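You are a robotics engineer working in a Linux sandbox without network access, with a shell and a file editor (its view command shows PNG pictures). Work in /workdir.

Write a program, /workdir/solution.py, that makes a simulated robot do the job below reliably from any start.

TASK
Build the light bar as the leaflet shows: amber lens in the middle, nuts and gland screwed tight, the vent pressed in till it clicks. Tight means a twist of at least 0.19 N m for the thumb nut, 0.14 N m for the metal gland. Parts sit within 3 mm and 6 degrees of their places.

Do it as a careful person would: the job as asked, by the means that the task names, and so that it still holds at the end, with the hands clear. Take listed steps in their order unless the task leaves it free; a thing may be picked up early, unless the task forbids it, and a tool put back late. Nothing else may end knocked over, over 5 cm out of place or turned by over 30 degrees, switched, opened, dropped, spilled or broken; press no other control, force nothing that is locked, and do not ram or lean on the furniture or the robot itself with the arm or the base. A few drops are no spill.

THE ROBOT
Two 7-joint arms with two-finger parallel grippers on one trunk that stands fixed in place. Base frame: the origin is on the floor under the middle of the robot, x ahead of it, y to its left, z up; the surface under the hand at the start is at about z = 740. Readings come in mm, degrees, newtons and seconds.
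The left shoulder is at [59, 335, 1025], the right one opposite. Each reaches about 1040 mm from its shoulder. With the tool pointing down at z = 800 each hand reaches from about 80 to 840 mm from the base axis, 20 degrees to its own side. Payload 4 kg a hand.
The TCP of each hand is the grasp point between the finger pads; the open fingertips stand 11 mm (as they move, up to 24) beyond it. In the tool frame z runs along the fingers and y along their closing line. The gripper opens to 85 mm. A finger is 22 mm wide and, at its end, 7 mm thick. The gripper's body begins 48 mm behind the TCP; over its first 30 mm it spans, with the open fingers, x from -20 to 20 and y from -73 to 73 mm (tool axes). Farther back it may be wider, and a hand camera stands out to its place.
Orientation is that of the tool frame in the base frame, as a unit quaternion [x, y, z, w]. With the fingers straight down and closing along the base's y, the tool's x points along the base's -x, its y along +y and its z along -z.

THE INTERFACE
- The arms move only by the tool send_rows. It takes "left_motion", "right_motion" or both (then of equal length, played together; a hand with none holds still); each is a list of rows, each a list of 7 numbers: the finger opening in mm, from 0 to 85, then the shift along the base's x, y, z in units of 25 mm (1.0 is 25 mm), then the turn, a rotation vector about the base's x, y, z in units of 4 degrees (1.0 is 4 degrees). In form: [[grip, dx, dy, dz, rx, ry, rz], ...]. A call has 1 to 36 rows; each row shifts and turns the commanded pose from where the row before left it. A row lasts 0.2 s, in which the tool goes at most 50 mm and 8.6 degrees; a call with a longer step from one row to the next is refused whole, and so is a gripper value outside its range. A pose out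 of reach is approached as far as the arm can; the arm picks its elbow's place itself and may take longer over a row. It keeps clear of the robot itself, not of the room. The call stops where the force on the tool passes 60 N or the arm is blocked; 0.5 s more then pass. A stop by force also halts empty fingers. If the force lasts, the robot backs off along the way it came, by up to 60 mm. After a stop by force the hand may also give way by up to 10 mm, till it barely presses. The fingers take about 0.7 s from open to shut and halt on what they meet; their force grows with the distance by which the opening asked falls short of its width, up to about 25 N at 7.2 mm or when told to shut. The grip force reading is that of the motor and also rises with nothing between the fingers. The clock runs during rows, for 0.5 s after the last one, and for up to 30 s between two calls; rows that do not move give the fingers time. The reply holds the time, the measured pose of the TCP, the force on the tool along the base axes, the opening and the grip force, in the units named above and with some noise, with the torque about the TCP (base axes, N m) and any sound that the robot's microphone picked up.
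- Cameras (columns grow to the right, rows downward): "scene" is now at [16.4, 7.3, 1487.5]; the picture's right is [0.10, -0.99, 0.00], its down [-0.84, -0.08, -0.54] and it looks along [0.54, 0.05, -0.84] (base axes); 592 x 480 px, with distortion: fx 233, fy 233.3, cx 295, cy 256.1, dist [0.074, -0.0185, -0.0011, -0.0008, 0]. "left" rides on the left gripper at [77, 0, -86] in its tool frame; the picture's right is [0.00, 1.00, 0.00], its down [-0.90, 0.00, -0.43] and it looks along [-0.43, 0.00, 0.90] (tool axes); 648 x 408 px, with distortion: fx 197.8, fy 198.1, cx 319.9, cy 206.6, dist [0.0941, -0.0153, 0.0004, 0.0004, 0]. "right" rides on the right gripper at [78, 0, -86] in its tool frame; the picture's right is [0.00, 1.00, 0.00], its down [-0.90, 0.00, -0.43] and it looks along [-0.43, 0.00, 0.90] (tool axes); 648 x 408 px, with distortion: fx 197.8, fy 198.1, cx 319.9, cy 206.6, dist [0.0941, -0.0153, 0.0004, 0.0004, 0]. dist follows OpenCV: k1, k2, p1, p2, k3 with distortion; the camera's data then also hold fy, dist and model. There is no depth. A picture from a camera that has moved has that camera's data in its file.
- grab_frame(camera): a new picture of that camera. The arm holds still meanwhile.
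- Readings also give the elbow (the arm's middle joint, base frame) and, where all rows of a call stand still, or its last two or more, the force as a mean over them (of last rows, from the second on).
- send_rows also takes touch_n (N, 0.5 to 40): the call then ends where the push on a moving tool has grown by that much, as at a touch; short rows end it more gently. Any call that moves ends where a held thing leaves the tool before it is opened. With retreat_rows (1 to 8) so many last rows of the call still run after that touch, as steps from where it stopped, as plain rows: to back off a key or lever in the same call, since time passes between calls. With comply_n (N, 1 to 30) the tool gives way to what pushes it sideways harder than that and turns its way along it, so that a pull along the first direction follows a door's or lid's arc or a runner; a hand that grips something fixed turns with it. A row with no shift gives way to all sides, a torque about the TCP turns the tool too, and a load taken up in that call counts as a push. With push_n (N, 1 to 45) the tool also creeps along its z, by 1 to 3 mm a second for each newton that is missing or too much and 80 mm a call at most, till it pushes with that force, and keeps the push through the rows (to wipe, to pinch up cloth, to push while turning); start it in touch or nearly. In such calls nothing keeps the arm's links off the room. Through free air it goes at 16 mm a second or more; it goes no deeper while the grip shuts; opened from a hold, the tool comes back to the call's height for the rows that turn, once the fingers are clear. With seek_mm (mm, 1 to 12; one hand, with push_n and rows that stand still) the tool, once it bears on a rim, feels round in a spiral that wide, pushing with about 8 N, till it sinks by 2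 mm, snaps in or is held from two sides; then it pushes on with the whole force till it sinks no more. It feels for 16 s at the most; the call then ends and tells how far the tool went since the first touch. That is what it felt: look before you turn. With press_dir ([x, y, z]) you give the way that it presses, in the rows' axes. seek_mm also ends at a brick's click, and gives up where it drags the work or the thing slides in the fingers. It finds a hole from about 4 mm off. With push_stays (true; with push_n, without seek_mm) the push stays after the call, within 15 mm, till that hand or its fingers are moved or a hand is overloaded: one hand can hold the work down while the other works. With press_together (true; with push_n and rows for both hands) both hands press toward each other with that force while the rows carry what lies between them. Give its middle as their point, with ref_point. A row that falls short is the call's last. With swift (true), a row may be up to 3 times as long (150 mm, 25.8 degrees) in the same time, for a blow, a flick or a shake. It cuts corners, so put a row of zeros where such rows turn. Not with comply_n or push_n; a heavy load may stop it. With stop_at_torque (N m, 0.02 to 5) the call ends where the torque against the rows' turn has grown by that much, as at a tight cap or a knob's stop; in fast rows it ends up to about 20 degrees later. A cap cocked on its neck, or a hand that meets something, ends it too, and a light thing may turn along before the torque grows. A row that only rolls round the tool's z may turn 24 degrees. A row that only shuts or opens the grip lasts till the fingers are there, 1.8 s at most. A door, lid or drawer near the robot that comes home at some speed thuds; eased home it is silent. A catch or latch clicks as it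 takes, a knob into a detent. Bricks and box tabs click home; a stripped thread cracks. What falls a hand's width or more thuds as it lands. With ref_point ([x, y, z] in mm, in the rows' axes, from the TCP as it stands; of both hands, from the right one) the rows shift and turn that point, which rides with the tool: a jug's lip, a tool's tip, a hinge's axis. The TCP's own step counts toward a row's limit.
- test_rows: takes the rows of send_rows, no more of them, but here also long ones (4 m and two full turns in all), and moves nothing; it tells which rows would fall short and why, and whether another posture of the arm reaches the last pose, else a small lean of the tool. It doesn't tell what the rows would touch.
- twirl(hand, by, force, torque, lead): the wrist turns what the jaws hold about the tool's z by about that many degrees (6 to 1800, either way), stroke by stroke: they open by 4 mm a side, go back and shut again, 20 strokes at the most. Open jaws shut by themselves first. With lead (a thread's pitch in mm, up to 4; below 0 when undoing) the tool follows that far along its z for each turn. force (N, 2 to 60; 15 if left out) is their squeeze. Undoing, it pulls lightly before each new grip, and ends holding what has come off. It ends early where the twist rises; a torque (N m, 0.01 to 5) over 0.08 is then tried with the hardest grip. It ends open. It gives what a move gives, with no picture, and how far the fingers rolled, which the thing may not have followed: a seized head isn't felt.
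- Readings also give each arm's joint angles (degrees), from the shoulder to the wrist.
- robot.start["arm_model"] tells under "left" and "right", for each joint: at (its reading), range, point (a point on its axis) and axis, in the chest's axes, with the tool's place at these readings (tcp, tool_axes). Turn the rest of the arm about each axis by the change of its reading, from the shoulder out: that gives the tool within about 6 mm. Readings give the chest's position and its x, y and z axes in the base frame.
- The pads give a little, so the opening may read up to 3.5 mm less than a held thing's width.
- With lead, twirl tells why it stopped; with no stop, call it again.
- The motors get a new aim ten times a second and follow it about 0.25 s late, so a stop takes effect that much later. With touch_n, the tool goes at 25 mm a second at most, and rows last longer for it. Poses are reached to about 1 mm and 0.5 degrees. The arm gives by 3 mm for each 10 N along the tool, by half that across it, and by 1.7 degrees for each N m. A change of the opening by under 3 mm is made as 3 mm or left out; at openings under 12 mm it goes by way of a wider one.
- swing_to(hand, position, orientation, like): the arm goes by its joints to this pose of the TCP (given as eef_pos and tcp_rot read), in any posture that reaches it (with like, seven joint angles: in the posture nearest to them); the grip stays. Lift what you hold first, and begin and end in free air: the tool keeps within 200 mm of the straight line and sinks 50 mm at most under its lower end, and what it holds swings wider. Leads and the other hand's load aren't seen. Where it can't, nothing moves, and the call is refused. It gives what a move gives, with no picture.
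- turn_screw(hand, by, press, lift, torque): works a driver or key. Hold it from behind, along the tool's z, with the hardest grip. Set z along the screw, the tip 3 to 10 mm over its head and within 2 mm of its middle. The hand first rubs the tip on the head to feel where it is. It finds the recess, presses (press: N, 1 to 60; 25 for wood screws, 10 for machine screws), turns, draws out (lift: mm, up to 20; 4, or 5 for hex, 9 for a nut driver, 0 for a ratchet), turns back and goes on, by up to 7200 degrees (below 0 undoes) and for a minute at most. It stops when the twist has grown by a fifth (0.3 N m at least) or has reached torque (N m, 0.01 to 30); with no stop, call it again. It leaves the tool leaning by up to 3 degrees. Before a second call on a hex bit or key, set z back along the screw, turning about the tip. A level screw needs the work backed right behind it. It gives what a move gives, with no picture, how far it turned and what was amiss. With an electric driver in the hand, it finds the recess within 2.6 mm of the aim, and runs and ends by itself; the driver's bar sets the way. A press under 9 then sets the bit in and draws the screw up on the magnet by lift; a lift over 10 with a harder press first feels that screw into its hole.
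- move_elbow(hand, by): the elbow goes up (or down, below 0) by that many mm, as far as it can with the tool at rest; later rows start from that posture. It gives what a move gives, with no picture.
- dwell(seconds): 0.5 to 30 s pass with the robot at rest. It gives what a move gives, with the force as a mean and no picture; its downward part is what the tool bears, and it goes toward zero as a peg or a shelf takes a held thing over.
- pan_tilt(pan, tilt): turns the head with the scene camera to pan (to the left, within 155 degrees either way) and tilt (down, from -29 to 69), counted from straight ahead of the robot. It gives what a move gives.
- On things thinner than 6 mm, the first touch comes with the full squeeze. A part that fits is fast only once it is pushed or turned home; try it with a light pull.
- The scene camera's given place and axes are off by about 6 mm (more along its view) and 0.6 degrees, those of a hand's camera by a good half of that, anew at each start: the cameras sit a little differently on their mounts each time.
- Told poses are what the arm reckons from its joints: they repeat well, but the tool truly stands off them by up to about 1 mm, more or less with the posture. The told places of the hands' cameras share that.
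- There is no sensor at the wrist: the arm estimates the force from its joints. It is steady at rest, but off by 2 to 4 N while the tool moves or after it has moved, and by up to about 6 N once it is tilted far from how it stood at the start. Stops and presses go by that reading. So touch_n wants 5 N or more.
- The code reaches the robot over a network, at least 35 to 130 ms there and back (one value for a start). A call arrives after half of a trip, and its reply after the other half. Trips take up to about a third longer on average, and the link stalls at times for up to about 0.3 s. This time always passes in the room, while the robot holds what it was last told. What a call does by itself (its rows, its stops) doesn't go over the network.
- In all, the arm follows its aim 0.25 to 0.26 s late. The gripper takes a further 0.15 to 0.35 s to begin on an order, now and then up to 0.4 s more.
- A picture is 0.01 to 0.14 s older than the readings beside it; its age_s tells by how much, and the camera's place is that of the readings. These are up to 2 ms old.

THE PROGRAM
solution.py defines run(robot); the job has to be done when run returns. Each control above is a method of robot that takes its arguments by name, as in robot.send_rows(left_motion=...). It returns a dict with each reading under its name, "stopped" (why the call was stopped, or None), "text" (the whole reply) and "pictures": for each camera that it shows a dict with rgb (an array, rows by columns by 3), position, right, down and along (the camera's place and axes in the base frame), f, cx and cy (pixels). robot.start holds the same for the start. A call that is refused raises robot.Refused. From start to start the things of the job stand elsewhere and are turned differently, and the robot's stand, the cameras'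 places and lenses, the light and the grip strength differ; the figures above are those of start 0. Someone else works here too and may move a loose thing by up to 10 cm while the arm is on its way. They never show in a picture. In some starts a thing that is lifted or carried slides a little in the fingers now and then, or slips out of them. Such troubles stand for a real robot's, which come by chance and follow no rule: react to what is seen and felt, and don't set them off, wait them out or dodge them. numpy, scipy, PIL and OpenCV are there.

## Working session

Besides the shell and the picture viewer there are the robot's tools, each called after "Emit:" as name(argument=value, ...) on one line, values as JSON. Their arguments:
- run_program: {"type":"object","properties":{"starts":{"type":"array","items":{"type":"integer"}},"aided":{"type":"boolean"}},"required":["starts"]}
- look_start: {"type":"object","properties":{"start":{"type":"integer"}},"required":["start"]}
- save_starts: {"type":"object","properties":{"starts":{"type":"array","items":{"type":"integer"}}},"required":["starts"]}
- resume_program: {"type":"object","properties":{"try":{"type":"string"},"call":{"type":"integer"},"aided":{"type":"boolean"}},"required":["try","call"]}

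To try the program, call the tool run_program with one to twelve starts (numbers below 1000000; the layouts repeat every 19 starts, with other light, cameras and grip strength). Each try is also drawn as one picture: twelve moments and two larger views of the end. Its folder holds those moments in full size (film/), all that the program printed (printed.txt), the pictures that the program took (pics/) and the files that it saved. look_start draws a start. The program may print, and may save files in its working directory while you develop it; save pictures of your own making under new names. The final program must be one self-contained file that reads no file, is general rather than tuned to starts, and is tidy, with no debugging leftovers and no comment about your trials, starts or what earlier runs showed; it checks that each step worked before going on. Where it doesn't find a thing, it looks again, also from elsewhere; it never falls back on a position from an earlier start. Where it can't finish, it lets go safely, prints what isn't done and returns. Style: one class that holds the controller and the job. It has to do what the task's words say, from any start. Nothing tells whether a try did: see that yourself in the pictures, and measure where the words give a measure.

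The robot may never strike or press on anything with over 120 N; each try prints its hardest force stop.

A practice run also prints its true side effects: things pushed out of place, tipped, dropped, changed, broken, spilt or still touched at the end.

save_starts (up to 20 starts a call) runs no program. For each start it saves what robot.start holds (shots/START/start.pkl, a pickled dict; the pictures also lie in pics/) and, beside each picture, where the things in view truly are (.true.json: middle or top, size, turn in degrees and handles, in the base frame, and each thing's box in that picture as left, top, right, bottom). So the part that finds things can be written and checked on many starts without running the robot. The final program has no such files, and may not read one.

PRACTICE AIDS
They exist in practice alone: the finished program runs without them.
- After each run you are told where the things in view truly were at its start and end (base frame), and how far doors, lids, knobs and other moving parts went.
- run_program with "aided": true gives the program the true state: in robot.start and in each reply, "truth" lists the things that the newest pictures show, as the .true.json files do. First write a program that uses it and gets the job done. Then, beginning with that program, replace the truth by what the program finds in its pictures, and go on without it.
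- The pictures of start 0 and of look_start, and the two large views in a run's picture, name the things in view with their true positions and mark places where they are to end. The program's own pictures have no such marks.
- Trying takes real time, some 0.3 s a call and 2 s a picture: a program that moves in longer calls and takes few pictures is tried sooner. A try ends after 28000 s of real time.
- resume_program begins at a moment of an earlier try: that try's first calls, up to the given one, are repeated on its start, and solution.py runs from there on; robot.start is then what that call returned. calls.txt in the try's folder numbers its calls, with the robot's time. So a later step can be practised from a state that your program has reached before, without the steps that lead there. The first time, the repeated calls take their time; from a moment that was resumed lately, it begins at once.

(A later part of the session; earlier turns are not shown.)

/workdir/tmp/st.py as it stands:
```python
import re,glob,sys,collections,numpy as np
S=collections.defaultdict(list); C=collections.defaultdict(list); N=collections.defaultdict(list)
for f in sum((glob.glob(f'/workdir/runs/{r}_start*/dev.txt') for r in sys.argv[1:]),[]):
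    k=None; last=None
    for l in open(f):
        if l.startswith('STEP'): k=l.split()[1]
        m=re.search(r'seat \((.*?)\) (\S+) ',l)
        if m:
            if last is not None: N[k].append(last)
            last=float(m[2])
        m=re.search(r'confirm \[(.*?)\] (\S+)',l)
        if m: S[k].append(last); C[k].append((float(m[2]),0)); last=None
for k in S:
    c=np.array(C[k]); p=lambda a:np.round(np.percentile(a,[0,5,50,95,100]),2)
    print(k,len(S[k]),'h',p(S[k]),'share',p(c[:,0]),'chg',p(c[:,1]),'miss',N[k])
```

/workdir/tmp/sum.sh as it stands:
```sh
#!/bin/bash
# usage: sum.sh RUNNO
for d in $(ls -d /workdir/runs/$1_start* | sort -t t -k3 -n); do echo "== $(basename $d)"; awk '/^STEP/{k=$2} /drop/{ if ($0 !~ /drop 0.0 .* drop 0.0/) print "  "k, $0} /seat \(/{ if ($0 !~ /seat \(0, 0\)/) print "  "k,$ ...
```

Emit:
run_program(starts=[1,2,3,5,6,8,9,10,12,14,17,18], aided=true)

```text
start 1: the program ran to its end; ended at 2225 s after 1144 calls; force stops 0; side effects: none; picture: runs/039_start1/film.png
truly, at the start (base frame, mm): finned lamp base middle [514.0, -127.0, 759.0], turned -87.0 degrees; potted driver middle [462.0, 346.0, 751.0], turned 51.0 degrees; led module middle [407.0, 222.0, 744.0], turned -4.0 degrees; reflector cup middle [568.0, 207.0, 752.0], turned 96.0 degrees; flood lens middle [677.0, 226.0, 749.0], turned -121.0 degrees; led module middle [445.0, 126.0, 744.0], turned -180.0 degrees; reflector cup middle [637.0, 41.0, 752.0], turned 87.0 degrees; amber lens middle [495.0, 231.0, 749.0], turned 41.0 degrees; led module middle [364.0, 142.0, 744.0], turned -47.0 degrees; reflector cup middle [345.0, 305.0, 752.0], turned -13.0 degrees; flood lens middle [623.0, 136.0, 749.0], turned 79.0 degrees; lamp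 gasket middle [389.0, -68.0, 754.0], turned -87.0 degrees; lamp hood middle [646.0, -220.0, 761.0], turned -89.0 degrees; thumb nut middle [382.0, -331.0, 749.0], turned -141.0 degrees; thumb nut middle [486.0, -478.0, 749.0], turned 0.0 degrees; thumb nut middle [393.0, -471.0, 749.0], turned 167.0 degrees
truly, at the end (base frame, mm): finned lamp base middle [513.0, -127.0, 759.0], turned -86.0 degrees; potted driver middle [506.0, -24.0, 775.0], turned -86.0 degrees; led module middle [516.0, -164.0, 768.0], turned 94.0 degrees; reflector cup middle [512.0, -117.0, 778.0], turned 37.0 degrees; flood lens middle [515.0, -164.0, 794.0], turned 172.0 degrees; led module middle [512.0, -117.0, 768.0], turned 93.0 degrees; reflector cup middle [509.0, -70.0, 778.0], turned 29.0 degrees; amber lens middle [512.0, -117.0, 794.0], turned -17.0 degrees; led module middle [509.0, -70.0, 768.0], turned -87.0 degrees; reflector cup middle [515.0, -164.0, 778.0], turned 139.0 degrees; flood lens middle [509.0, -70.0, 794.0], turned 5.0 degrees; lamp gasket middle [511.0, -97.0, 766.0], turned -86.0 degrees; lamp hood middle [511.0, -96.0, 789.0], turned -86.0 degrees; thumb nut middle [491.0, -223.0, 782.0], turned -56.0 degrees; thumb nut middle [531.0, 30.0, 782.0], turned 149.0 degrees; thumb nut middle [547.0, -219.0, 782.0], turned 130.0 degrees
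5 setbacks; The light bar is built.

start 2: the program ran to its end; ended at 1311 s after 969 calls; force stops 0; side effects: none; picture: runs/039_start2/film.png
truly, at the start (base frame, mm): finned lamp base middle [573.0, -106.0, 759.0], turned -84.0 degrees; potted driver middle [681.0, 202.0, 751.0], turned 68.0 degrees; led module middle [466.0, 363.0, 744.0], turned 151.0 degrees; reflector cup middle [648.0, 128.0, 752.0], turned 37.0 degrees; flood lens middle [676.0, 340.0, 749.0], turned 177.0 degrees; led module middle [421.0, 210.0, 744.0], turned -113.0 degrees; reflector cup middle [754.0, 157.0, 752.0], turned 43.0 degrees; amber lens middle [492.0, 179.0, 749.0], turned -171.0 degrees; led module middle [469.0, 291.0, 744.0], turned 180.0 degrees; reflector cup middle [378.0, 85.0, 752.0], turned -93.0 degrees; flood lens middle [579.0, 128.0, 749.0], turned 87.0 degrees; lamp gasket middle [425.0, -137.0, 754.0], turned -92.0 degrees; lamp hood middle [695.0, -107.0, 761.0], turned -90.0 degrees; thumb nut middle [507.0, -538.0, 749.0], turned 108.0 degrees; thumb nut middle [393.0, -433.0, 749.0], turned 88.0 degrees; thumb nut middle [444.0, -353.0, 749.0], turned 142.0 degrees
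truly, at the end (base frame, mm): finned lamp base middle [573.0, -106.0, 759.0], turned -85.0 degrees; potted driver middle [563.0, -3.0, 775.0], turned -85.0 degrees; led module middle [572.0, -96.0, 768.0], turned 96.0 degrees; reflector cup middle [648.0, 128.0, 752.0], turned 37.0 degrees; flood lens middle [676.0, 340.0, 749.0], turned 177.0 degrees; led module middle [567.0, -49.0, 768.0], turned 96.0 degrees; reflector cup middle [754.0, 157.0, 752.0], turned 43.0 degrees; amber lens middle [492.0, 179.0, 749.0], turned -171.0 degrees; led module middle [561.0, 448.0, 744.0], turned 0.0 degrees; reflector cup middle [377.0, 86.0, 753.0], turned -91.0 degrees; flood lens middle [579.0, 128.0, 749.0], turned 87.0 degrees; lamp gasket middle [425.0, -137.0, 754.0], turned -92.0 degrees; lamp hood middle [695.0, -107.0, 761.0], turned -90.0 degrees; thumb nut middle [507.0, -538.0, 749.0], turned 108.0 degrees; thumb nut middle [393.0, -433.0, 749.0], turned 88.0 degrees; thumb nut middle [444.0, -353.0, 749.0], turned 142.0 degrees
8 setbacks; e: module, module, cup, cup, cup, flood, amber, flood, gasket, hood, nut, nut, nut, nut, gland, vent

start 3: the program ran to its end; ended at 1831 s after 935 calls; force stops 0; side effects: none; picture: runs/039_start3/film.png
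truly, at the start (base frame, mm): finned lamp base middle [631.0, -92.0, 759.0], turned -84.0 degrees; potted driver middle [780.0, 151.0, 751.0], turned 113.0 degrees; led module middle [494.0, 163.0, 744.0], turned 169.0 degrees; reflector cup middle [483.0, 247.0, 752.0], turned -52.0 degrees; flood lens middle [630.0, 280.0, 749.0], turned -140.0 degrees; led module middle [498.0, 343.0, 744.0], turned 79.0 degrees; reflector cup middle [656.0, 383.0, 752.0], turned -68.0 degrees; amber lens middle [811.0, 251.0, 749.0], turned 157.0 degrees; led module middle [485.0, 93.0, 744.0], turned 135.0 degrees; reflector cup middle [631.0, 209.0, 752.0], turned 39.0 degrees; flood lens middle [637.0, 137.0, 749.0], turned -60.0 degrees; lamp gasket middle [492.0, -164.0, 754.0], turned -87.0 degrees; lamp hood middle [775.0, -66.0, 761.0], turned -92.0 degrees; thumb nut middle [445.0, -398.0, 749.0], turned 151.0 degrees; thumb nut middle [749.0, -310.0, 749.0], turned -49.0 degrees; thumb nut middle [495.0, -348.0, 749.0], turned -105.0 degrees
truly, at the end (base frame, mm): finned lamp base middle [630.0, -91.0, 759.0], turned -84.0 degrees; potted driver middle [620.0, 12.0, 775.0], turned 96.0 degrees; led module middle [624.0, -34.0, 768.0], turned 96.0 degrees; flood lens middle [633.0, -128.0, 794.0], turned 166.0 degrees; led module middle [634.0, -128.0, 768.0], turned -84.0 degrees; amber lens middle [628.0, -81.0, 794.0], turned 102.0 degrees; led module middle [629.0, -81.0, 768.0], turned 95.0 degrees; flood lens middle [624.0, -34.0, 794.0], turned -98.0 degrees; lamp gasket middle [627.0, -61.0, 766.0], turned -84.0 degrees; lamp hood middle [627.0, -61.0, 789.0], turned -84.0 degrees; thumb nut middle [642.0, 67.0, 782.0], turned -92.0 degrees; thumb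 nut middle [612.0, -188.0, 782.0], turned 53.0 degrees; thumb nut middle [667.0, -182.0, 782.0], turned -148.0 degrees; thumb nut middle [587.0, 61.0, 782.0], turned -143.0 degrees; metal gland middle [665.0, -236.0, 774.0], turned -9.0 degrees; fittings block middle [650.0, -390.0, 747.0], turned -90.0 degrees
0 setbacks; The light bar is built.

start 5: the program ran to its end; ended at 1948 s after 1019 calls; force stops 0; side effects: none; picture: runs/039_start5/film.png
truly, at the start (base frame, mm): finned lamp base middle [613.0, 21.0, 759.0], turned -92.0 degrees; potted driver middle [698.0, 276.0, 751.0], turned -107.0 degrees; led module middle [560.0, 346.0, 744.0], turned 169.0 degrees; reflector cup middle [805.0, 274.0, 752.0], turned 1.0 degrees; flood lens middle [562.0, 497.0, 749.0], turned -116.0 degrees; led module middle [458.0, 413.0, 744.0], turned -130.0 degrees; reflector cup middle [546.0, 268.0, 752.0], turned 89.0 degrees; amber lens middle [727.0, 444.0, 749.0], turned 13.0 degrees; led module middle [898.0, 193.0, 744.0], turned -158.0 degrees; reflector cup middle [457.0, 180.0, 752.0], turned 104.0 degrees; flood lens middle [633.0, 247.0, 749.0], turned -85.0 degrees; lamp gasket middle [494.0, -4.0, 754.0], turned -94.0 degrees; lamp hood middle [727.0, 26.0, 761.0], turned -93.0 degrees; thumb nut middle [763.0, -172.0, 749.0], turned 158.0 degrees; thumb nut middle [446.0, -227.0, 749.0], turned -25.0 degrees; thumb nut middle [755.0, -253.0, 749.0], turned -62.0 degrees
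truly, at the end (base frame, mm): finned lamp base middle [614.0, 22.0, 759.0], turned -92.0 degrees; potted driver middle [619.0, 126.0, 775.0], turned 88.0 degrees; led module middle [615.0, 32.0, 768.0], turned 88.0 degrees; flood lens middle [618.0, 79.0, 794.0], turned 136.0 degrees; led module middle [617.0, 79.0, 768.0], turned 88.0 degrees; amber lens middle [615.0, 33.0, 794.0], turned -95.0 degrees; led module middle [613.0, -15.0, 768.0], turned 87.0 degrees; flood lens middle [613.0, -15.0, 794.0], turned -118.0 degrees; lamp gasket middle [616.0, 53.0, 766.0], turned -93.0 degrees; lamp hood middle [616.0, 53.0, 789.0], turned -93.0 degrees; thumb nut middle [582.0, -70.0, 782.0], turned -122.0 degrees; thumb nut middle [638.0, -73.0, 782.0], turned 81.0 degrees; thumb nut middle [649.0, 177.0, 782.0], turned 110.0 degrees; thumb nut middle [593.0, 179.0, 782.0], turned -146.0 degrees; metal gland middle [628.0, -125.0, 774.0], turned -29.0 degrees; breather vent middle [586.0, -124.0, 767.0], turned -142.0 degrees
0 setbacks; The light bar is built.

start 6: the program ran to its end; ended at 1940 s after 973 calls; force stops 0; side effects: none; picture: runs/039_start6/film.png
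truly, at the start (base frame, mm): finned lamp base middle [637.0, -52.0, 759.0], turned -89.0 degrees; potted driver middle [790.0, 218.0, 751.0], turned -110.0 degrees; led module middle [528.0, 419.0, 744.0], turned 126.0 degrees; reflector cup middle [512.0, 107.0, 752.0], turned -98.0 degrees; flood lens middle [559.0, 207.0, 749.0], turned -96.0 degrees; led module middle [455.0, 342.0, 744.0], turned -129.0 degrees; reflector cup middle [527.0, 320.0, 752.0], turned 40.0 degrees; amber lens middle [694.0, 400.0, 749.0], turned 170.0 degrees; led module middle [683.0, 179.0, 744.0], turned -116.0 degrees; reflector cup middle [716.0, 268.0, 752.0], turned -39.0 degrees; flood lens middle [834.0, 147.0, 749.0], turned -159.0 degrees; lamp gasket middle [504.0, -93.0, 754.0], turned -88.0 degrees; lamp hood middle [799.0, -83.0, 761.0], turned -96.0 degrees; thumb nut middle [536.0, -266.0, 749.0], turned 92.0 degrees; thumb nut middle [500.0, -380.0, 749.0], turned 36.0 degrees; thumb nut middle [419.0, -139.0, 749.0], turned 80.0 degrees
truly, at the end (base frame, mm): finned lamp base middle [635.0, -51.0, 759.0], turned -90.0 degrees; potted driver middle [634.0, 53.0, 775.0], turned -90.0 degrees; led module middle [635.0, -41.0, 768.0], turned 90.0 degrees; flood lens middle [636.0, -88.0, 794.0], turned -141.0 degrees; led module middle [634.0, 6.0, 768.0], turned 90.0 degrees; amber lens middle [635.0, -42.0, 794.0], turned 81.0 degrees; led module middle [636.0, -88.0, 768.0], turned 90.0 degrees; flood lens middle [635.0, 7.0, 794.0], turned 142.0 degrees; lamp gasket middle [635.0, -19.0, 766.0], turned -90.0 degrees; lamp hood middle [635.0, -19.0, 789.0], turned -90.0 degrees; thumb nut middle [606.0, 105.0, 782.0], turned -150.0 degrees; thumb nut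 middle [664.0, -145.0, 782.0], turned -18.0 degrees; thumb nut middle [608.0, -145.0, 782.0], turned 176.0 degrees; thumb nut middle [662.0, 105.0, 782.0], turned 144.0 degrees; metal gland middle [656.0, -198.0, 774.0], turned -162.0 degrees; fittings block middle [650.0, -340.0, 747.0], turned -90.0 degrees
1 setbacks; The light bar is built.

start 8: the program ran to its end; ended at 1922 s after 966 calls; force stops 0; side effects: none; picture: runs/039_start8/film.png
truly, at the start (base frame, mm): finned lamp base middle [600.0, -9.0, 759.0], turned -88.0 degrees; potted driver middle [484.0, 525.0, 751.0], turned 160.0 degrees; led module middle [410.0, 419.0, 744.0], turned 164.0 degrees; reflector cup middle [634.0, 397.0, 752.0], turned 60.0 degrees; flood lens middle [612.0, 497.0, 749.0], turned -99.0 degrees; led module middle [615.0, 269.0, 744.0], turned -18.0 degrees; reflector cup middle [603.0, 333.0, 752.0], turned -105.0 degrees; amber lens middle [491.0, 386.0, 749.0], turned -1.0 degrees; led module middle [476.0, 205.0, 744.0], turned -99.0 degrees; reflector cup middle [781.0, 279.0, 752.0], turned 149.0 degrees; flood lens middle [448.0, 276.0, 749.0], turned -105.0 degrees; lamp gasket middle [482.0, -10.0, 754.0], turned -90.0 degrees; lamp hood middle [707.0, 19.0, 761.0], turned -90.0 degrees; thumb nut middle [456.0, -306.0, 749.0], turned 171.0 degrees; thumb nut middle [708.0, -192.0, 749.0], turned -127.0 degrees; thumb nut middle [377.0, -38.0, 749.0], turned 82.0 degrees
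truly, at the end (base frame, mm): finned lamp base middle [597.0, -9.0, 759.0], turned -88.0 degrees; potted driver middle [594.0, 95.0, 775.0], turned 92.0 degrees; led module middle [595.0, 48.0, 768.0], turned 92.0 degrees; flood lens middle [598.0, -47.0, 794.0], turned 158.0 degrees; led module middle [597.0, 1.0, 768.0], turned -88.0 degrees; amber lens middle [597.0, 0.0, 794.0], turned -89.0 degrees; led module middle [598.0, -46.0, 768.0], turned -88.0 degrees; flood lens middle [596.0, 47.0, 794.0], turned -178.0 degrees; lamp gasket middle [596.0, 22.0, 766.0], turned -88.0 degrees; lamp hood middle [595.0, 22.0, 789.0], turned -88.0 degrees; thumb nut middle [620.0, 148.0, 782.0], turned 142.0 degrees; thumb nut middle [564.0, 147.0, 782.0], turned -17.0 degrees; thumb nut middle [571.0, -103.0, 782.0], turned 178.0 degrees; thumb nut middle [627.0, -102.0, 782.0], turned -23.0 degrees; metal gland middle [621.0, -155.0, 774.0], turned -173.0 degrees; breather vent middle [579.0, -156.0, 767.0], turned 71.0 degrees
4 setbacks; The light bar is built.

start 9: the program ran to its end; ended at 1902 s after 992 calls; force stops 0; side effects: none; picture: runs/039_start9/film.png
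truly, at the start (base frame, mm): finned lamp base middle [595.0, 71.0, 759.0], turned -89.0 degrees; potted driver middle [677.0, 499.0, 751.0], turned -60.0 degrees; led module middle [473.0, 313.0, 744.0], turned 179.0 degrees; reflector cup middle [839.0, 318.0, 752.0], turned 91.0 degrees; flood lens middle [507.0, 487.0, 749.0], turned 82.0 degrees; led module middle [668.0, 373.0, 744.0], turned 140.0 degrees; reflector cup middle [400.0, 373.0, 752.0], turned 85.0 degrees; amber lens middle [662.0, 605.0, 749.0], turned -100.0 degrees; led module middle [479.0, 387.0, 744.0], turned -150.0 degrees; reflector cup middle [542.0, 555.0, 752.0], turned 14.0 degrees; flood lens middle [563.0, 330.0, 749.0], turned 62.0 degrees; lamp gasket middle [466.0, 88.0, 754.0], turned -87.0 degrees; lamp hood middle [715.0, 136.0, 761.0], turned -89.0 degrees; thumb nut middle [424.0, -167.0, 749.0], turned 57.0 degrees; thumb nut middle [733.0, -146.0, 749.0], turned -171.0 degrees; thumb nut middle [685.0, -84.0, 749.0], turned 34.0 degrees
truly, at the end (base frame, mm): finned lamp base middle [593.0, 74.0, 759.0], turned -89.0 degrees; potted driver middle [592.0, 178.0, 775.0], turned -88.0 degrees; led module middle [594.0, 37.0, 768.0], turned 91.0 degrees; reflector cup middle [592.0, 131.0, 778.0], turned 17.0 degrees; flood lens middle [592.0, 130.0, 794.0], turned -22.0 degrees; led module middle [593.0, 84.0, 768.0], turned 91.0 degrees; amber lens middle [594.0, 83.0, 794.0], turned 141.0 degrees; led module middle [593.0, 131.0, 768.0], turned 91.0 degrees; flood lens middle [595.0, 36.0, 794.0], turned 3.0 degrees; lamp gasket middle [593.0, 104.0, 766.0], turned -89.0 degrees; lamp hood middle [593.0, 105.0, 789.0], turned -89.0 degrees; thumb nut middle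 [562.0, 229.0, 782.0], turned 68.0 degrees; thumb nut middle [623.0, -20.0, 782.0], turned -56.0 degrees; thumb nut middle [567.0, -21.0, 782.0], turned 114.0 degrees; thumb nut middle [618.0, 230.0, 782.0], turned 40.0 degrees; metal gland middle [616.0, -73.0, 774.0], turned -160.0 degrees
0 setbacks; The light bar is built.

start 10: the program ran to its end; ended at 1946 s after 1023 calls; force stops 0; side effects: none; picture: runs/039_start10/film.png
truly, at the start (base frame, mm): finned lamp base middle [611.0, -26.0, 759.0], turned -92.0 degrees; potted driver middle [726.0, 136.0, 751.0], turned -85.0 degrees; led module middle [467.0, 312.0, 744.0], turned 43.0 degrees; reflector cup middle [547.0, 215.0, 752.0], turned -180.0 degrees; flood lens middle [683.0, 280.0, 749.0], turned -143.0 degrees; led module middle [615.0, 340.0, 744.0], turned -81.0 degrees; reflector cup middle [566.0, 275.0, 752.0], turned 158.0 degrees; amber lens middle [534.0, 464.0, 749.0], turned 117.0 degrees; led module middle [890.0, 166.0, 744.0], turned 62.0 degrees; reflector cup middle [512.0, 381.0, 752.0], turned -162.0 degrees; flood lens middle [717.0, 201.0, 749.0], turned -174.0 degrees; lamp gasket middle [482.0, -27.0, 754.0], turned -90.0 degrees; lamp hood middle [772.0, -60.0, 761.0], turned -88.0 degrees; thumb nut middle [457.0, -263.0, 749.0], turned 173.0 degrees; thumb nut middle [581.0, -231.0, 749.0], turned -18.0 degrees; thumb nut middle [789.0, -248.0, 749.0], turned 162.0 degrees
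truly, at the end (base frame, mm): finned lamp base middle [609.0, -25.0, 759.0], turned -92.0 degrees; potted driver middle [613.0, 79.0, 775.0], turned -92.0 degrees; led module middle [611.0, 32.0, 768.0], turned -92.0 degrees; flood lens middle [611.0, 32.0, 794.0], turned 124.0 degrees; led module middle [610.0, -15.0, 768.0], turned -92.0 degrees; amber lens middle [610.0, -15.0, 794.0], turned 9.0 degrees; led module middle [608.0, -62.0, 768.0], turned 88.0 degrees; flood lens middle [609.0, -62.0, 794.0], turned 109.0 degrees; lamp gasket middle [610.0, 7.0, 766.0], turned -92.0 degrees; lamp hood middle [610.0, 6.0, 789.0], turned -92.0 degrees; thumb nut middle [578.0, -118.0, 782.0], turned -115.0 degrees; thumb nut middle [643.0, 130.0, 782.0], turned 97.0 degrees; thumb nut middle [587.0, 132.0, 782.0], turned 117.0 degrees; thumb nut middle [634.0, -120.0, 782.0], turned 68.0 degrees; metal gland middle [624.0, -172.0, 774.0], turned -33.0 degrees; breather vent middle [582.0, -171.0, 767.0], turned 123.0 degrees
1 setbacks; The light bar is built.

start 12: the program ran to its end; ended at 1818 s after 875 calls; force stops 0; side effects: none; picture: runs/039_start12/film.png
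truly, at the start (base frame, mm): finned lamp base middle [516.0, 51.0, 759.0], turned -90.0 degrees; potted driver middle [522.0, 380.0, 751.0], turned -168.0 degrees; led module middle [355.0, 540.0, 744.0], turned 95.0 degrees; reflector cup middle [554.0, 454.0, 752.0], turned -94.0 degrees; flood lens middle [451.0, 347.0, 749.0], turned 128.0 degrees; led module middle [440.0, 412.0, 744.0], turned -13.0 degrees; reflector cup middle [625.0, 448.0, 752.0], turned 10.0 degrees; amber lens middle [371.0, 374.0, 749.0], turned 57.0 degrees; led module middle [363.0, 273.0, 744.0], turned -129.0 degrees; reflector cup middle [435.0, 491.0, 752.0], turned 104.0 degrees; flood lens middle [649.0, 241.0, 749.0], turned 73.0 degrees; lamp gasket middle [395.0, 50.0, 754.0], turned -90.0 degrees; lamp hood middle [661.0, 40.0, 761.0], turned 93.0 degrees; thumb nut middle [443.0, -199.0, 749.0], turned 123.0 degrees; thumb nut middle [322.0, -59.0, 749.0], turned -59.0 degrees; thumb nut middle [625.0, -156.0, 749.0], turned 107.0 degrees
truly, at the end (base frame, mm): finned lamp base middle [516.0, 52.0, 759.0], turned -90.0 degrees; potted driver middle [517.0, 156.0, 775.0], turned 90.0 degrees; led module middle [516.0, 15.0, 768.0], turned -91.0 degrees; flood lens middle [516.0, 15.0, 794.0], turned 37.0 degrees; led module middle [516.0, 109.0, 768.0], turned -91.0 degrees; reflector cup middle [516.0, 62.0, 778.0], turned -51.0 degrees; amber lens middle [516.0, 62.0, 794.0], turned -33.0 degrees; led module middle [516.0, 62.0, 768.0], turned 90.0 degrees; flood lens middle [517.0, 109.0, 794.0], turned 12.0 degrees; lamp gasket middle [516.0, 84.0, 766.0], turned -91.0 degrees; lamp hood middle [517.0, 84.0, 789.0], turned 90.0 degrees; thumb nut middle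 [489.0, 209.0, 782.0], turned -122.0 degrees; thumb nut middle [545.0, 208.0, 782.0], turned 28.0 degrees; thumb nut middle [487.0, -41.0, 782.0], turned 175.0 degrees; thumb nut middle [543.0, -42.0, 782.0], turned 58.0 degrees; metal gland middle [535.0, -95.0, 774.0], turned -15.0 degrees
0 setbacks; The light bar is built.

start 14: the program ran to its end; ended at 1870 s after 970 calls; force stops 0; side effects: none; picture: runs/039_start14/film.png
truly, at the start (base frame, mm): finned lamp base middle [659.0, -82.0, 759.0], turned -86.0 degrees; potted driver middle [771.0, 324.0, 751.0], turned -16.0 degrees; led module middle [489.0, 291.0, 744.0], turned 84.0 degrees; reflector cup middle [455.0, 403.0, 752.0], turned 119.0 degrees; flood lens middle [561.0, 333.0, 749.0], turned -146.0 degrees; led module middle [443.0, 171.0, 744.0], turned 4.0 degrees; reflector cup middle [519.0, 450.0, 752.0], turned -89.0 degrees; amber lens middle [644.0, 372.0, 749.0], turned -93.0 degrees; led module middle [512.0, 133.0, 744.0], turned -155.0 degrees; reflector cup middle [550.0, 253.0, 752.0], turned 105.0 degrees; flood lens middle [596.0, 138.0, 749.0], turned -68.0 degrees; lamp gasket middle [489.0, -52.0, 754.0], turned -95.0 degrees; lamp hood middle [804.0, 104.0, 761.0], turned -93.0 degrees; thumb nut middle [480.0, -357.0, 749.0], turned -138.0 degrees; thumb nut middle [811.0, -292.0, 749.0], turned 103.0 degrees; thumb nut middle [752.0, -146.0, 749.0], turned -79.0 degrees
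truly, at the end (base frame, mm): finned lamp base middle [658.0, -81.0, 759.0], turned -86.0 degrees; potted driver middle [650.0, 23.0, 775.0], turned -86.0 degrees; led module middle [661.0, -118.0, 768.0], turned 94.0 degrees; flood lens middle [654.0, -24.0, 794.0], turned 158.0 degrees; led module middle [654.0, -24.0, 768.0], turned -86.0 degrees; amber lens middle [658.0, -71.0, 794.0], turned -149.0 degrees; led module middle [657.0, -71.0, 768.0], turned -86.0 degrees; flood lens middle [661.0, -117.0, 794.0], turned -34.0 degrees; lamp gasket middle [655.0, -49.0, 766.0], turned -86.0 degrees; lamp hood middle [655.0, -50.0, 789.0], turned -85.0 degrees; thumb nut middle [693.0, -172.0, 782.0], turned 166.0 degrees; thumb nut middle [637.0, -177.0, 782.0], turned -147.0 degrees; thumb nut middle [618.0, 73.0, 782.0], turned 39.0 degrees; thumb nut middle [674.0, 77.0, 782.0], turned -19.0 degrees; metal gland middle [689.0, -226.0, 774.0], turned -157.0 degrees; breather vent middle [647.0, -229.0, 767.0], turned -3.0 degrees
0 setbacks; The light bar is built.

start 17: the program ran to its end; ended at 1851 s after 960 calls; force stops 0; side effects: none; picture: runs/039_start17/film.png
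truly, at the start (base frame, mm): finned lamp base middle [615.0, -21.0, 759.0], turned -87.0 degrees; potted driver middle [722.0, 205.0, 751.0], turned -80.0 degrees; led module middle [564.0, 425.0, 744.0], turned -121.0 degrees; reflector cup middle [485.0, 351.0, 752.0], turned -97.0 degrees; flood lens middle [589.0, 314.0, 749.0], turned -77.0 degrees; led module middle [474.0, 244.0, 744.0], turned 56.0 degrees; reflector cup middle [596.0, 521.0, 752.0], turned -159.0 degrees; amber lens middle [744.0, 455.0, 749.0], turned -123.0 degrees; led module middle [762.0, 311.0, 744.0], turned -93.0 degrees; reflector cup middle [653.0, 233.0, 752.0], turned 176.0 degrees; flood lens middle [582.0, 242.0, 749.0], turned -109.0 degrees; lamp gasket middle [477.0, 40.0, 754.0], turned -87.0 degrees; lamp hood middle [764.0, -7.0, 761.0], turned 104.0 degrees; thumb nut middle [884.0, -229.0, 749.0], turned 161.0 degrees; thumb nut middle [592.0, -350.0, 749.0], turned -13.0 degrees; thumb nut middle [717.0, -393.0, 749.0], turned 95.0 degrees
truly, at the end (base frame, mm): finned lamp base middle [614.0, -20.0, 759.0], turned -87.0 degrees; potted driver middle [609.0, 84.0, 775.0], turned -87.0 degrees; led module middle [616.0, -56.0, 768.0], turned 93.0 degrees; flood lens middle [612.0, 37.0, 794.0], turned -134.0 degrees; led module middle [611.0, 37.0, 768.0], turned -87.0 degrees; amber lens middle [614.0, -10.0, 794.0], turned 129.0 degrees; led module middle [614.0, -9.0, 768.0], turned 93.0 degrees; flood lens middle [616.0, -56.0, 794.0], turned -166.0 degrees; lamp gasket middle [612.0, 12.0, 766.0], turned -87.0 degrees; lamp hood middle [613.0, 12.0, 789.0], turned 93.0 degrees; thumb nut middle [634.0, 138.0, 782.0], turned 143.0 degrees; thumb nut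 middle [591.0, -115.0, 782.0], turned 85.0 degrees; thumb nut middle [647.0, -112.0, 782.0], turned 42.0 degrees; thumb nut middle [578.0, 135.0, 782.0], turned -24.0 degrees; metal gland middle [641.0, -165.0, 774.0], turned 170.0 degrees; breather vent middle [599.0, -167.0, 767.0], turned 28.0 degrees
2 setbacks; The light bar is built.

start 18: the program ran to its end; ended at 1868 s after 983 calls; force stops 0; side effects: none; picture: runs/039_start18/film.png
truly, at the start (base frame, mm): finned lamp base middle [598.0, -37.0, 759.0], turned -90.0 degrees; potted driver middle [555.0, 462.0, 751.0], turned 86.0 degrees; led module middle [439.0, 332.0, 744.0], turned 138.0 degrees; reflector cup middle [353.0, 240.0, 752.0], turned -117.0 degrees; flood lens middle [592.0, 379.0, 749.0], turned 29.0 degrees; led module middle [494.0, 242.0, 744.0], turned -87.0 degrees; reflector cup middle [604.0, 266.0, 752.0], turned 174.0 degrees; amber lens middle [676.0, 278.0, 749.0], turned 75.0 degrees; led module middle [679.0, 185.0, 744.0], turned 107.0 degrees; reflector cup middle [518.0, 335.0, 752.0], turned -10.0 degrees; flood lens middle [403.0, 166.0, 749.0], turned -78.0 degrees; lamp gasket middle [475.0, -65.0, 754.0], turned -85.0 degrees; lamp hood middle [732.0, -124.0, 761.0], turned -87.0 degrees; thumb nut middle [645.0, -457.0, 749.0], turned -96.0 degrees; thumb nut middle [431.0, -261.0, 749.0], turned 88.0 degrees; thumb nut middle [693.0, -450.0, 749.0], turned 104.0 degrees
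truly, at the end (base frame, mm): finned lamp base middle [599.0, -36.0, 759.0], turned -91.0 degrees; potted driver middle [600.0, 68.0, 775.0], turned -91.0 degrees; led module middle [599.0, -26.0, 768.0], turned 89.0 degrees; flood lens middle [598.0, -74.0, 794.0], turned -61.0 degrees; led module middle [599.0, 21.0, 768.0], turned -91.0 degrees; amber lens middle [599.0, -26.0, 794.0], turned -16.0 degrees; led module middle [598.0, -73.0, 768.0], turned 89.0 degrees; flood lens middle [600.0, 20.0, 794.0], turned -139.0 degrees; lamp gasket middle [600.0, -5.0, 766.0], turned -91.0 degrees; lamp hood middle [600.0, -5.0, 789.0], turned -91.0 degrees; thumb nut middle [629.0, 119.0, 782.0], turned -73.0 degrees; thumb nut middle [573.0, 120.0, 782.0], turned -148.0 degrees; thumb nut middle [626.0, -131.0, 782.0], turned -114.0 degrees; thumb nut middle [570.0, -130.0, 782.0], turned 174.0 degrees; metal gland middle [617.0, -184.0, 774.0], turned 166.0 degrees; breather vent middle [575.0, -183.0, 767.0], turned 88.0 degrees
0 setbacks; The light bar is built.
```

```bash
cd /workdir && bash tmp/sum.sh 039 150; python3 tmp/st.py 039
```

```text
== 039_start1
 module drop 0.0 [41 place] drop 3.5
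      2  hood ! the right hand was stopped: stopped in row 4 (right hand): the held thing left the tool; the commanded pose is now the measured one
 nut ! the nut has not stayed in its place
 nut ! the left hand was stopped: stopped in row 4 (left hand): the held thing left the tool; the commanded pose is now the measured one
 nut ! the nut could not be taken
 vent heard: snap
 vent [186 final]FINAL 2217 [(' gland', [542.0, -273.0, 774.0], 0), ('r vent', [501.0, -276.0, 767.0], 0)]
== 039_start2
 [18 survey] [19 survey] [20 survey] [21 survey] [22 survey] [23 survey] unflip right [-115.6, -43.7, -122.1, 81.8, -35.1, 50.1, -5.2]
 driver drop 3.0 [29 place] drop 2.5
 module seat (1.3, 0) 4.8 err [-0.1 -0.4 4.8] [ 0.3 0. -0.2] 8.8
 module ! the left hand was stopped: stopped in row 1 (left hand): the held thing left the tool; the commanded pose is now the measured one
 module seat (1.3, 0) 9.0 err [ 1. -1.1 9. ] [-0. 0.2 0.1] 8.1
 module seat (-1.3, 0) 8.9 err [0.7 1.1 8.9] [-0.1 -0.1 0. ] 9.4
 module seat (0, 1.3) 8.8 err [-0.8 0. 8.8] [-0.1 -0.1 -0. ] 7.6
 module seat (0, -1.3) 9.1 err [1.4 0.2 9.1] [-0.1 -0.2 -0. ] 8.2
 module seat (2.6, 0) 9.1 err [ 0.6 -3.3 9.1] [ 0. 0. -0.] 7.4
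 module seat (-2.6, 0) 9.0 err [0.3 2.1 9. ] [ 0. 0. -0.] 9.4
 module seat (1.5, 1.5) 8.8 err [-1.1 -1.2 8.8] [-0.3 -0.3 0. ] 9.2
 module seat (-1.5, -1.5) 8.9 err [2. 0.9 8.9] [ 0.2 0. -0. ] 8.9
 module seat (1.5, -1.5) 9.1 err [ 1.9 -1.7 9.1] [-0.1 -0.2 0. ] 8.4
 module seat (-1.5, 1.5) 8.9 err [-1.6 0.9 8.9] [ 0. -0.2 -0. ] 9.5
 module ! the module does not go into its place
 module seat (1.3, 0) 8.1 err [ 0.5 -2.2 8.1] [-0.1 0.4 -0.3] 7.1
 module seat (-1.3, 0) 8.2 err [0.2 1.4 8.2] [-0.2 -0. -0.3] 7.2
 module seat (0, 1.3) 7.9 err [-1.5 -0.5 7.9] [-0. 0.3 -0.2] 8.1
 module seat (0, -1.3) 8.1 err [ 1.8 -0.4 8.1] [-0. 0.3 0.4] 8.1
 module seat (2.6, 0) 8.0 err [ 1. -3.5 8. ] [-0.1 0.2 -0.1] 10.8
 module seat (-2.6, 0) 8.0 err [0.3 1.6 8. ] [-0. 0.3 -0.3] 7.7
 module seat (1.5, 1.5) 8.0 err [-1.4 -2.2 8. ] [-0.2 -0.2 -0.1] 6.7
 module seat (-1.5, -1.5) 8.2 err [0.9 1.3 8.2] [-0.3 0.1 -0.1] 7.1
 module seat (1.5, -1.5) 8.0 err [ 1.9 -0.9 8. ] [-0.3 0.1 -0.1] 9.2
 module seat (-1.5, 1.5) 7.8 err [-1.5 1.4 7.8] [-0.3 0.2 -0.1] 8.1
 module ! the module does not go into its place
 module seat (1.3, 0) 8.7 err [ 0.2 -1.7 8.7] [ 0.2 -0.2 -0. ] 7.3
 module seat (-1.3, 0) 8.9 err [0.3 1.2 8.9] [-0.1 -0.2 -0. ] 9.2
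 module seat (0, 1.3) 8.5 err [-0.9 0.2 8.5] [ 0.2 0.2 -0. ] 7.5
 module seat (0, -1.3) 8.7 err [ 1.4 -0.2 8.7] [ 0. -0.2 -0. ] 8.9
 module seat (2.6, 0) 8.5 err [ 0. -3.6 8.5] [ 0. -0.2 -0. ] 8.7
 module seat (-2.6, 0) 8.7 err [0.3 2.4 8.7] [ 0.2 0. -0. ] 7.2
 module seat (1.5, 1.5) 8.7 err [-1.7 -2. 8.7] [ 0.1 0.1 -0. ] 6.8
 module seat (-1.5, -1.5) 8.5 err [1.6 1.6 8.5] [ 0. -0.2 0.1] 7.5
 module seat (1.5, -1.5) 8.6 err [ 2.3 -1.9 8.6] [0. 0. 0.1] 10.2
 module seat (-1.5, 1.5) 8.7 err [-1.9 0.9 8.7] [0. 0. 0.1] 7.4
 module ! the module does not go into its place
 module seat (1.3, 0) 8.7 err [ 0.4 -1.9 8.7] [-0.2 -0. -0.3] 8.4
 module seat (-1.3, 0) 8.7 err [-0.2 1. 8.7] [-0.2 -0. -0.3] 7.2
 module seat (0, 1.3) 8.8 err [-0.7 -0.6 8.8] [-0.2 -0. -0.3] 7.0
 module seat (0, -1.3) 8.7 err [ 1.6 -0.9 8.7] [-0.1 -0.2 0.1] 8.8
 module seat (2.6, 0) 8.6 err [ 0.6 -2.9 8.6] [ 0. -0.2 0.1] 7.4
 module seat (-2.6, 0) 8.7 err [0.5 2.8 8.7] [-0.2 -0. -0. ] 6.9
 module seat (1.5, 1.5) 8.7 err [-0.9 -2.2 8.7] [-0.2 -0. -0. ] 9.2
 module seat (-1.5, -1.5) 8.6 err [1.4 1.4 8.6] [-0.2 -0. -0. ] 8.9
 module seat (1.5, -1.5) 8.5 err [ 2.2 -1.6 8.5] [-0.2 -0. 0.1] 9.2
 module seat (-1.5, 1.5) 8.8 err [-1.6 1.5 8.8] [-0.2 -0.1 0.1] 7.0
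 module ! the module does not go into its place
 module seat (1.3, 0) 9.1 err [ 0.4 -1.6 9.1] [-0.2 -0. 0.1] 7.7
 module seat (-1.3, 0) 9.0 err [0.3 1.3 9. ] [ 0.2 0. -0.1] 8.2
 module seat (0, 1.3) 9.2 err [-1.4 -0.2 9.2] [-0.2 -0.1 -0.1] 8.8
 module seat (0, -1.3) 9.0 err [ 1.5 -0.2 9. ] [ 0. 0. -0.1] 8.4
 module seat (2.6, 0) 9.2 err [ 0.9 -2.6 9.2] [ 0. 0. -0.1] 9.2
 module seat (-2.6, 0) 8.9 err [0.2 2.2 8.9] [-0.2 -0. -0.1] 9.0
 module seat (1.5, 1.5) 9.1 err [-1.6 -1.6 9.1] [-0.1 -0.1 -0.1] 9.4
 module seat (-1.5, -1.5) 9.0 err [1. 0.7 9. ] [ 0.2 0.1 -0.1] 8.4
 module seat (1.5, -1.5) 9.1 err [ 1.9 -1.6 9.1] [ 0. 0. -0.3] 7.9
 module seat (-1.5, 1.5) 9.0 err [-1.3 0.7 9. ] [ 0. -0.2 -0.1] 8.8
 module ! the module does not go into its place
 module ! the left hand was stopped: stopped in row 11 (left hand): the held thing left the tool; the commanded pose is now the measured one
 module seat (1.3, 0) 9.0 err [-0.3 -1.5 9. ] [0. 0. 0.] 9.2
 module seat (-1.3, 0) 9.4 err [0.5 1.3 9.4] [ 0. 0. -0.1] 7.4
 module seat (0, 1.3) 9.3 err [-0.7 -0.5 9.3] [0. 0. 0.] 7.2
 module seat (0, -1.3) 9.4 err [2. 0.4 9.4] [ 0. 0. -0.1] 10.4
 module seat (2.6, 0) 9.2 err [-0.1 -2.7 9.2] [0. 0. 0.] 5.9
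 module seat (-2.6, 0) 9.2 err [-0.3 2.1 9.2] [ 0. 0. -0.1] 8.5
 module seat (1.5, 1.5) 9.1 err [-1. -1.4 9.1] [-0.1 -0.1 0.3] 8.8
 module seat (-1.5, -1.5) 9.4 err [1.6 1.5 9.4] [ 0. 0. -0.1] 9.2
 module seat (1.5, -1.5) 9.1 err [ 1.4 -1.5 9.1] [ 0. 0. -0.1] 8.5
 module seat (-1.5, 1.5) 9.2 err [-1.5 0.9 9.2] [ 0. 0. -0.1] 7.4
 module ! the module does not go into its place
 module Not done: module, module, cup, cup, cup, flood, amber, flood, gasket, hood, nut, nut, nut, nut, gland, vent
== 039_start3
 [18 survey] [19 survey] [20 survey] [21 survey] [22 survey] unflip right [-73.7, -35.1, -84.2, 122.2, -43.2, 42.7, 10.3]
 vent heard: snap
 vent [153 final]FINAL 1823 [(' gland', [665.0, -236.0, 774.0], 0), ('r vent', [623.0, -240.0, 767.0], 0)]
== 039_start5
 vent heard: snap
 vent [160 final]FINAL 1940 [(' gland', [628.0, -125.0, 774.0], 0), ('r vent', [586.0, -124.0, 767.0], 0)]
== 039_start6
 [18 survey] [19 survey] [20 survey] [21 survey] [22 survey] [23 survey] unflip right [-116.9, -42.9, -125.1, 81.7, -32.1, 49.0, -7.3]
 flood drop 0.0 [76 place] drop 1.5
 nut ! the nut is not between the fingers
 vent heard: snap
 vent [158 final]FINAL 1932 [(' gland', [656.0, -198.0, 774.0], 0), ('r vent', [614.0, -198.0, 767.0], 0)]
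== 039_start8
 driver ! the left hand was stopped: stopped in row 4 (left hand): the held thing left the tool; the commanded pose is now the measured one
 driver [30 take:held] heard: thud
 driver ! the left hand was stopped: stopped in row 8 (left hand): the held thing left the tool; the commanded pose is now the measured one
 module drop 1.5 [42 place] drop 2.0
 nut ! the nut has moved
 gland ! the right hand was stopped: stopped in row 16 (right hand): the held thing left the tool; the commanded pose is now the measured one
 gland unflip right [39.5, 55.2, 46.7, 72.5, 140.1, -68.5, -79.2]
 vent heard: snap
 vent [161 final]FINAL 1914 [(' gland', [621.0, -155.0, 774.0], 0), ('r vent', [579.0, -156.0, 767.0], 0)]
== 039_start9
 cup seat (1.3, 0) 5.5 err [ 0.2 -0.8 5.5] [ 0.1 -0.2 -0.2] 8.8
 cup seat (-1.3, 0) -0.1 err [-0.1 1.2 -0.1] [-0.2 -0. 0.1] 6.7
 nut unflip right [37.5, 70.1, -16.5, 52.4, 144.7, -32.8, -103.1]
 vent heard: snap
 vent [166 final]FINAL 1894 [(' gland', [616.0, -73.0, 774.0], 0), ('r vent', [574.0, -74.0, 767.0], 0)]
== 039_start10
 [18 survey] [19 survey] [20 survey] [21 survey] [22 survey] [23 survey] unflip right [-119.8, -40.5, -131.8, 81.7, -25.4, 46.9, -11.9]
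 gland [149 take:held] heard: thud
 gland ! the right hand was stopped: stopped in row 12 (right hand): the held thing left the tool; the commanded pose is now the measured one
 vent heard: snap
 vent [166 final]FINAL 1938 [(' gland', [624.0, -172.0, 774.0], 0), ('r vent', [582.0, -171.0, 767.0], 0)]
== 039_start12
 vent heard: snap
 vent [150 final]FINAL 1810 [(' gland', [535.0, -95.0, 774.0], 0), ('r vent', [493.0, -94.0, 767.0], 0)]
== 039_start14
 vent heard: snap
 vent [156 final]FINAL 1862 [(' gland', [689.0, -226.0, 774.0], 0), ('r vent', [647.0, -229.0, 767.0], 0)]
== 039_start17
 module seat (1.3, 0) 5.7 err [ 0.4 -1.6 5.7] [ 0.1 -0.4 -0.2] 5.6
 module seat (-1.3, 0) -0.2 err [ 0.3 0.8 -0.2] [ 0. -0.2 -0.1] 8.5
 module ! the module has moved
 cup seat (1.3, 0) 6.9 err [ 0.7 -1.9 6.9] [-0. 0.2 0. ] 6.8
 cup seat (-1.3, 0) 0.2 err [-0.2 1.6 0.2] [ 0.3 -0.2 0. ] 7.7
 gland [140 take:held] heard: thud
 gland ! the right hand was stopped: stopped in row 12 (right hand): the held thing left the tool; the commanded pose is now the measured one
 vent heard: snap
 vent [155 final]FINAL 1843 [(' gland', [641.0, -165.0, 774.0], 0), ('r vent', [599.0, -167.0, 767.0], 0)]
== 039_start18
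 module seat (1.3, 0) 5.7 err [ 0.4 -1.2 5.7] [-0. -0.2 0. ] 6.4
 module seat (-1.3, 0) -0.3 err [ 0. 1.1 -0.3] [ 0.2 -0.2 0. ] 8.0
 vent heard: snap
 vent [156 final]FINAL 1860 [(' gland', [617.0, -184.0, 774.0], 0), ('r vent', [575.0, -183.0, 767.0], 0)]
driver 12 h [-0.5  -0.44 -0.05  0.14  0.2 ] share [1. 1. 1. 1. 1.] chg [0. 0. 0. 0. 0.] miss []
module 34 h [-0.4  -0.34  0.    0.53  0.7 ] share [1. 1. 1. 1. 1.] chg [0. 0. 0. 0. 0.] miss [5.0, 4.8, 9.1, 9.0, 8.9, 8.8, 9.1, 9.1, 9.0, 8.8, 8.9, 9.1, 8.9, 8.0, 8.1, 8.2, 7.9, 8.1, 8.0, 8.0, 8.0, 8.2, 8.0, 7.8, 8.6, 8.7, 8.9, 8.5, 8.7, 8.5, 8.7, 8.7, 8.5, 8.6, 8.7, 8.9, 8.7, 8.7, 8.8, 8.7, 8.6, 8.7, 8.7, 8.6, 8.5, 8.8, 9.1, 9.1, 9.0, 9.2, 9.0, 9.2, 8.9, 9.1, 9.0, 9.1, 9.0, 9.2, 9.0, 9.4, 9.3, 9.4, 9.2, 9.2, 9.1, 9.4, 9.1, 4.0, 5.7, 3.9, 5.7]
cup 33 h [-0.6 -0.5 -0.1  0.2  0.3] share [0.37 0.39 0.51 0.58 0.59] chg [0. 0. 0. 0. 0.] miss [5.3, 5.5, 6.6, 6.9]
flood 22 h [-2.5  -1.89 -1.4  -1.   -1.  ] share [0.98 1.   1.   1.   1.  ] chg [0. 0. 0. 0. 0.] miss []
amber 11 h [-2.  -1.8 -1.4 -0.9 -0.8] share [1. 1. 1. 1. 1.] chg [0. 0. 0. 0. 0.] miss []
gasket 11 h [6.9  7.05 7.5  7.85 8.1 ] share [1. 1. 1. 1. 1.] chg [0. 0. 0. 0. 0.] miss []
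hood 11 h [-0.3  -0.25  0.    0.2   0.3 ] share [0.99 1.   1.   1.   1.  ] chg [0. 0. 0. 0. 0.] miss []Traceback (most recent call last):
  File "/workdir/tmp/st.py", line 15, in <module>
    print(k,len(S[k]),'h',p(S[k]),'share',p(c[:,0]),'chg',p(c[:,1]),'miss',N[k])
                          ~^^^^^^
  File "/workdir/tmp/st.py", line 14, in <lambda>
    c=np.array(C[k]); p=lambda a:np.round(np.percentile(a,[0,5,50,95,100]),2)
                                          ~~~~~~~~~~~~~^^^^^^^^^^^^^^^^^^^
    return _quantile_unchecked(
        a, q, axis, out, overwrite_input, method, keepdims, weights)
    return _ureduce(a,
                    func=_quantile_ureduce_func,
    ...<5 lines>...
                    overwrite_input=overwrite_input,
                    method=method)
    r = func(a, **kwargs)
    result = _quantile(arr,
                       quantiles=q,
    ...<2 lines>...
                       out=out,
                       weights=wgt)
    arr.partition(
    ~~~~~~~~~~~~~^
        np.unique(np.concatenate(([0, -1],
        ^^^^^^^^^^^^^^^^^^^^^^^^^^^^^^^^^^
    ...<2 lines>...
                                  ))),
                                  ^^^^
        axis=0)
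        ^^^^^^^
TypeError: '<' not supported between instances of 'float' and 'NoneType'
```

```bash
cd /workdir && awk '/^STEP module/{n++} n>=1' runs/039_start2/dev.txt | grep -v 'seat (.*[1-9].*) ' | cut -c1-230 | head -60
```

```text
STEP module [-57.1   0. ] 224
   [31 inspect]   inspect left module [425. 215. 740.] ['module', 'module'] [('module', 469.0, 291.3, 739.8, -0.4, 0.98), ('module', 420.8, 210.4, 739.8, 67.4, 1.0)]
   grasp left 67 z [ 0.  0. -1.] True 2.2
   [32 take:hover]   hover [0.  0.4 0. ] 0.1 1.0
   took module err [0.6 0.1 0. ] width 38.0
   [33 take:held]   [34 locate]   base left [ 572.8 -105.9  740.2] -84.42 1.0 202
   drop 0.0   [35 place] drop 0.0
   seat (0, 0) -0.1 err [-0.1  0.3 -0.1] [0.1 0.1 0.2] 9.3
   [36 shows]   confirm [0.2 0.2] 1.0
STEP module [-9.9  0. ] 271
   [37 inspect]   inspect left module [466. 363. 740.] ['module', 'module'] [('module', 466.0, 362.9, 739.8, 151.2, 1.0), ('module', 468.9, 291.2, 739.8, -0.3, 1.0)]
   grasp left -29 z [ 0.  0. -1.] True 1.3
   [38 take:hover]   hover [-0.1  0.   0. ] -0.0 0.96
   took module err [ 0.1  0.5 -0.4] width 38.0
   [39 take:held]   [40 locate]   base left [ 572.9 -105.7  740. ] -84.4 1.0 206
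   drop 0.0   [41 place] drop 0.0
   seat (0, 0) 5.0 err [0.2 0.1 5. ] [ 0.1 -0.1  0.2] 7.8
   stop at [571.3 -96.2 805.6] 319 28.0
Setback: the left hand was stopped: stopped in row 1 (left hand): the held thing left the tool; the commanded pose is now the measured one
   [42 inspect]   inspect right module [571. -96. 806.] [] []
   [43 inspect]   inspect left module [473. 296. 740.] ['module'] [('module', 468.8, 291.4, 739.8, -0.4, 1.0)]
   grasp left 0 z [ 0.  0. -1.] True 0.8
   [44 take:hover]   hover [ 0.1 -0.2  0. ] 0.1 0.96
   took module err [ 0.5  0.6 -0.1] width 38.0
   [45 take:held]   [46 locate]   base left [ 572.7 -105.6  740. ] -84.45 1.0 206
   drop 0.0   [47 place] drop 0.0
   seat (0, 0) 9.1 err [ 0.6 -0.4  9.1] [-0.1  0.1  0.1] 9.1
Setback: the module does not go into its place
   [48 set_aside]   aside [560. 280. 740.] 0.0 0
   set down at [ 0.3  0.1 -0.1]
   [49 inspect]   inspect left module [560. 280. 740.] ['module'] [('module', 560.2, 280.1, 739.8, -0.1, 1.0)]
   grasp left 0 z [ 0.  0. -1.] True 0.8
   [50 take:hover]   hover [ 0.  -0.2  0. ] 0.0 0.96
   took module err [-0.  -0.2 -0.9] width 38.0
   [51 take:held]   [52 locate]   base left [ 572.9 -106.   740.4] -84.45 1.0 206
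   drop 0.0   [53 place] drop 0.0
   seat (0, 0) 8.0 err [ 0.4 -0.1  8. ] [-0.1  0.1 -0.3] 8.7
Setback: the module does not go into its place
   [54 set_aside]   aside [464. 400. 740.] 0.0 0
   set down at [ 0.8  0.6 -0.4]
   [55 inspect]   inspect left module [464. 400. 740.] ['module'] [('module', 465.3, 400.1, 739.8, 0.3, 1.0)]
   grasp left 0 z [ 0.  0. -1.] True 0.9
   [56 take:hover]   hover [ 0.2 -0.1  0. ] -0.1 0.96
   took module err [ 0.3  0.2 -0.4] width 38.0
   [57 take:held]   [58 locate]   base left [ 572.7 -106.1  740.2] -84.46 1.0 206
   drop 0.0   [59 place] drop 0.0
   seat (0, 0) 8.6 err [ 0.3 -0.2  8.6] [ 0.3  0.2 -0.1] 6.8
Setback: the module does not go into its place
   [60 set_aside]   aside [488. 280. 740.] 0.0 0
   set down at [ 0.5  0.1 -0.3]
   [61 inspect]   inspect left module [488. 280. 740.] ['module'] [('module', 488.7, 280.0, 739.8, -0.2, 0.97)]
   grasp left 0 z [ 0.  0. -1.] True 0.9
   [62 take:hover]   hover [-0.  -0.1  0. ] -0.1 0.96
   took module err [0.3 0.5 0. ] width 38.0
   [63 take:held]   [64 locate]   base left [ 572.8 -105.9  740.2] -84.47 1.0 206
   drop 0.0   [65 place] drop 0.0
   seat (0, 0) 8.9 err [0.9 0.2 8.9] [0.  0.  0.3] 8.2
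Setback: the module does not go into its place
   [66 set_aside]   aside [560. 256. 740.] 0.0 0
   set down at [ 0.4 -0.1 -0.1]
```

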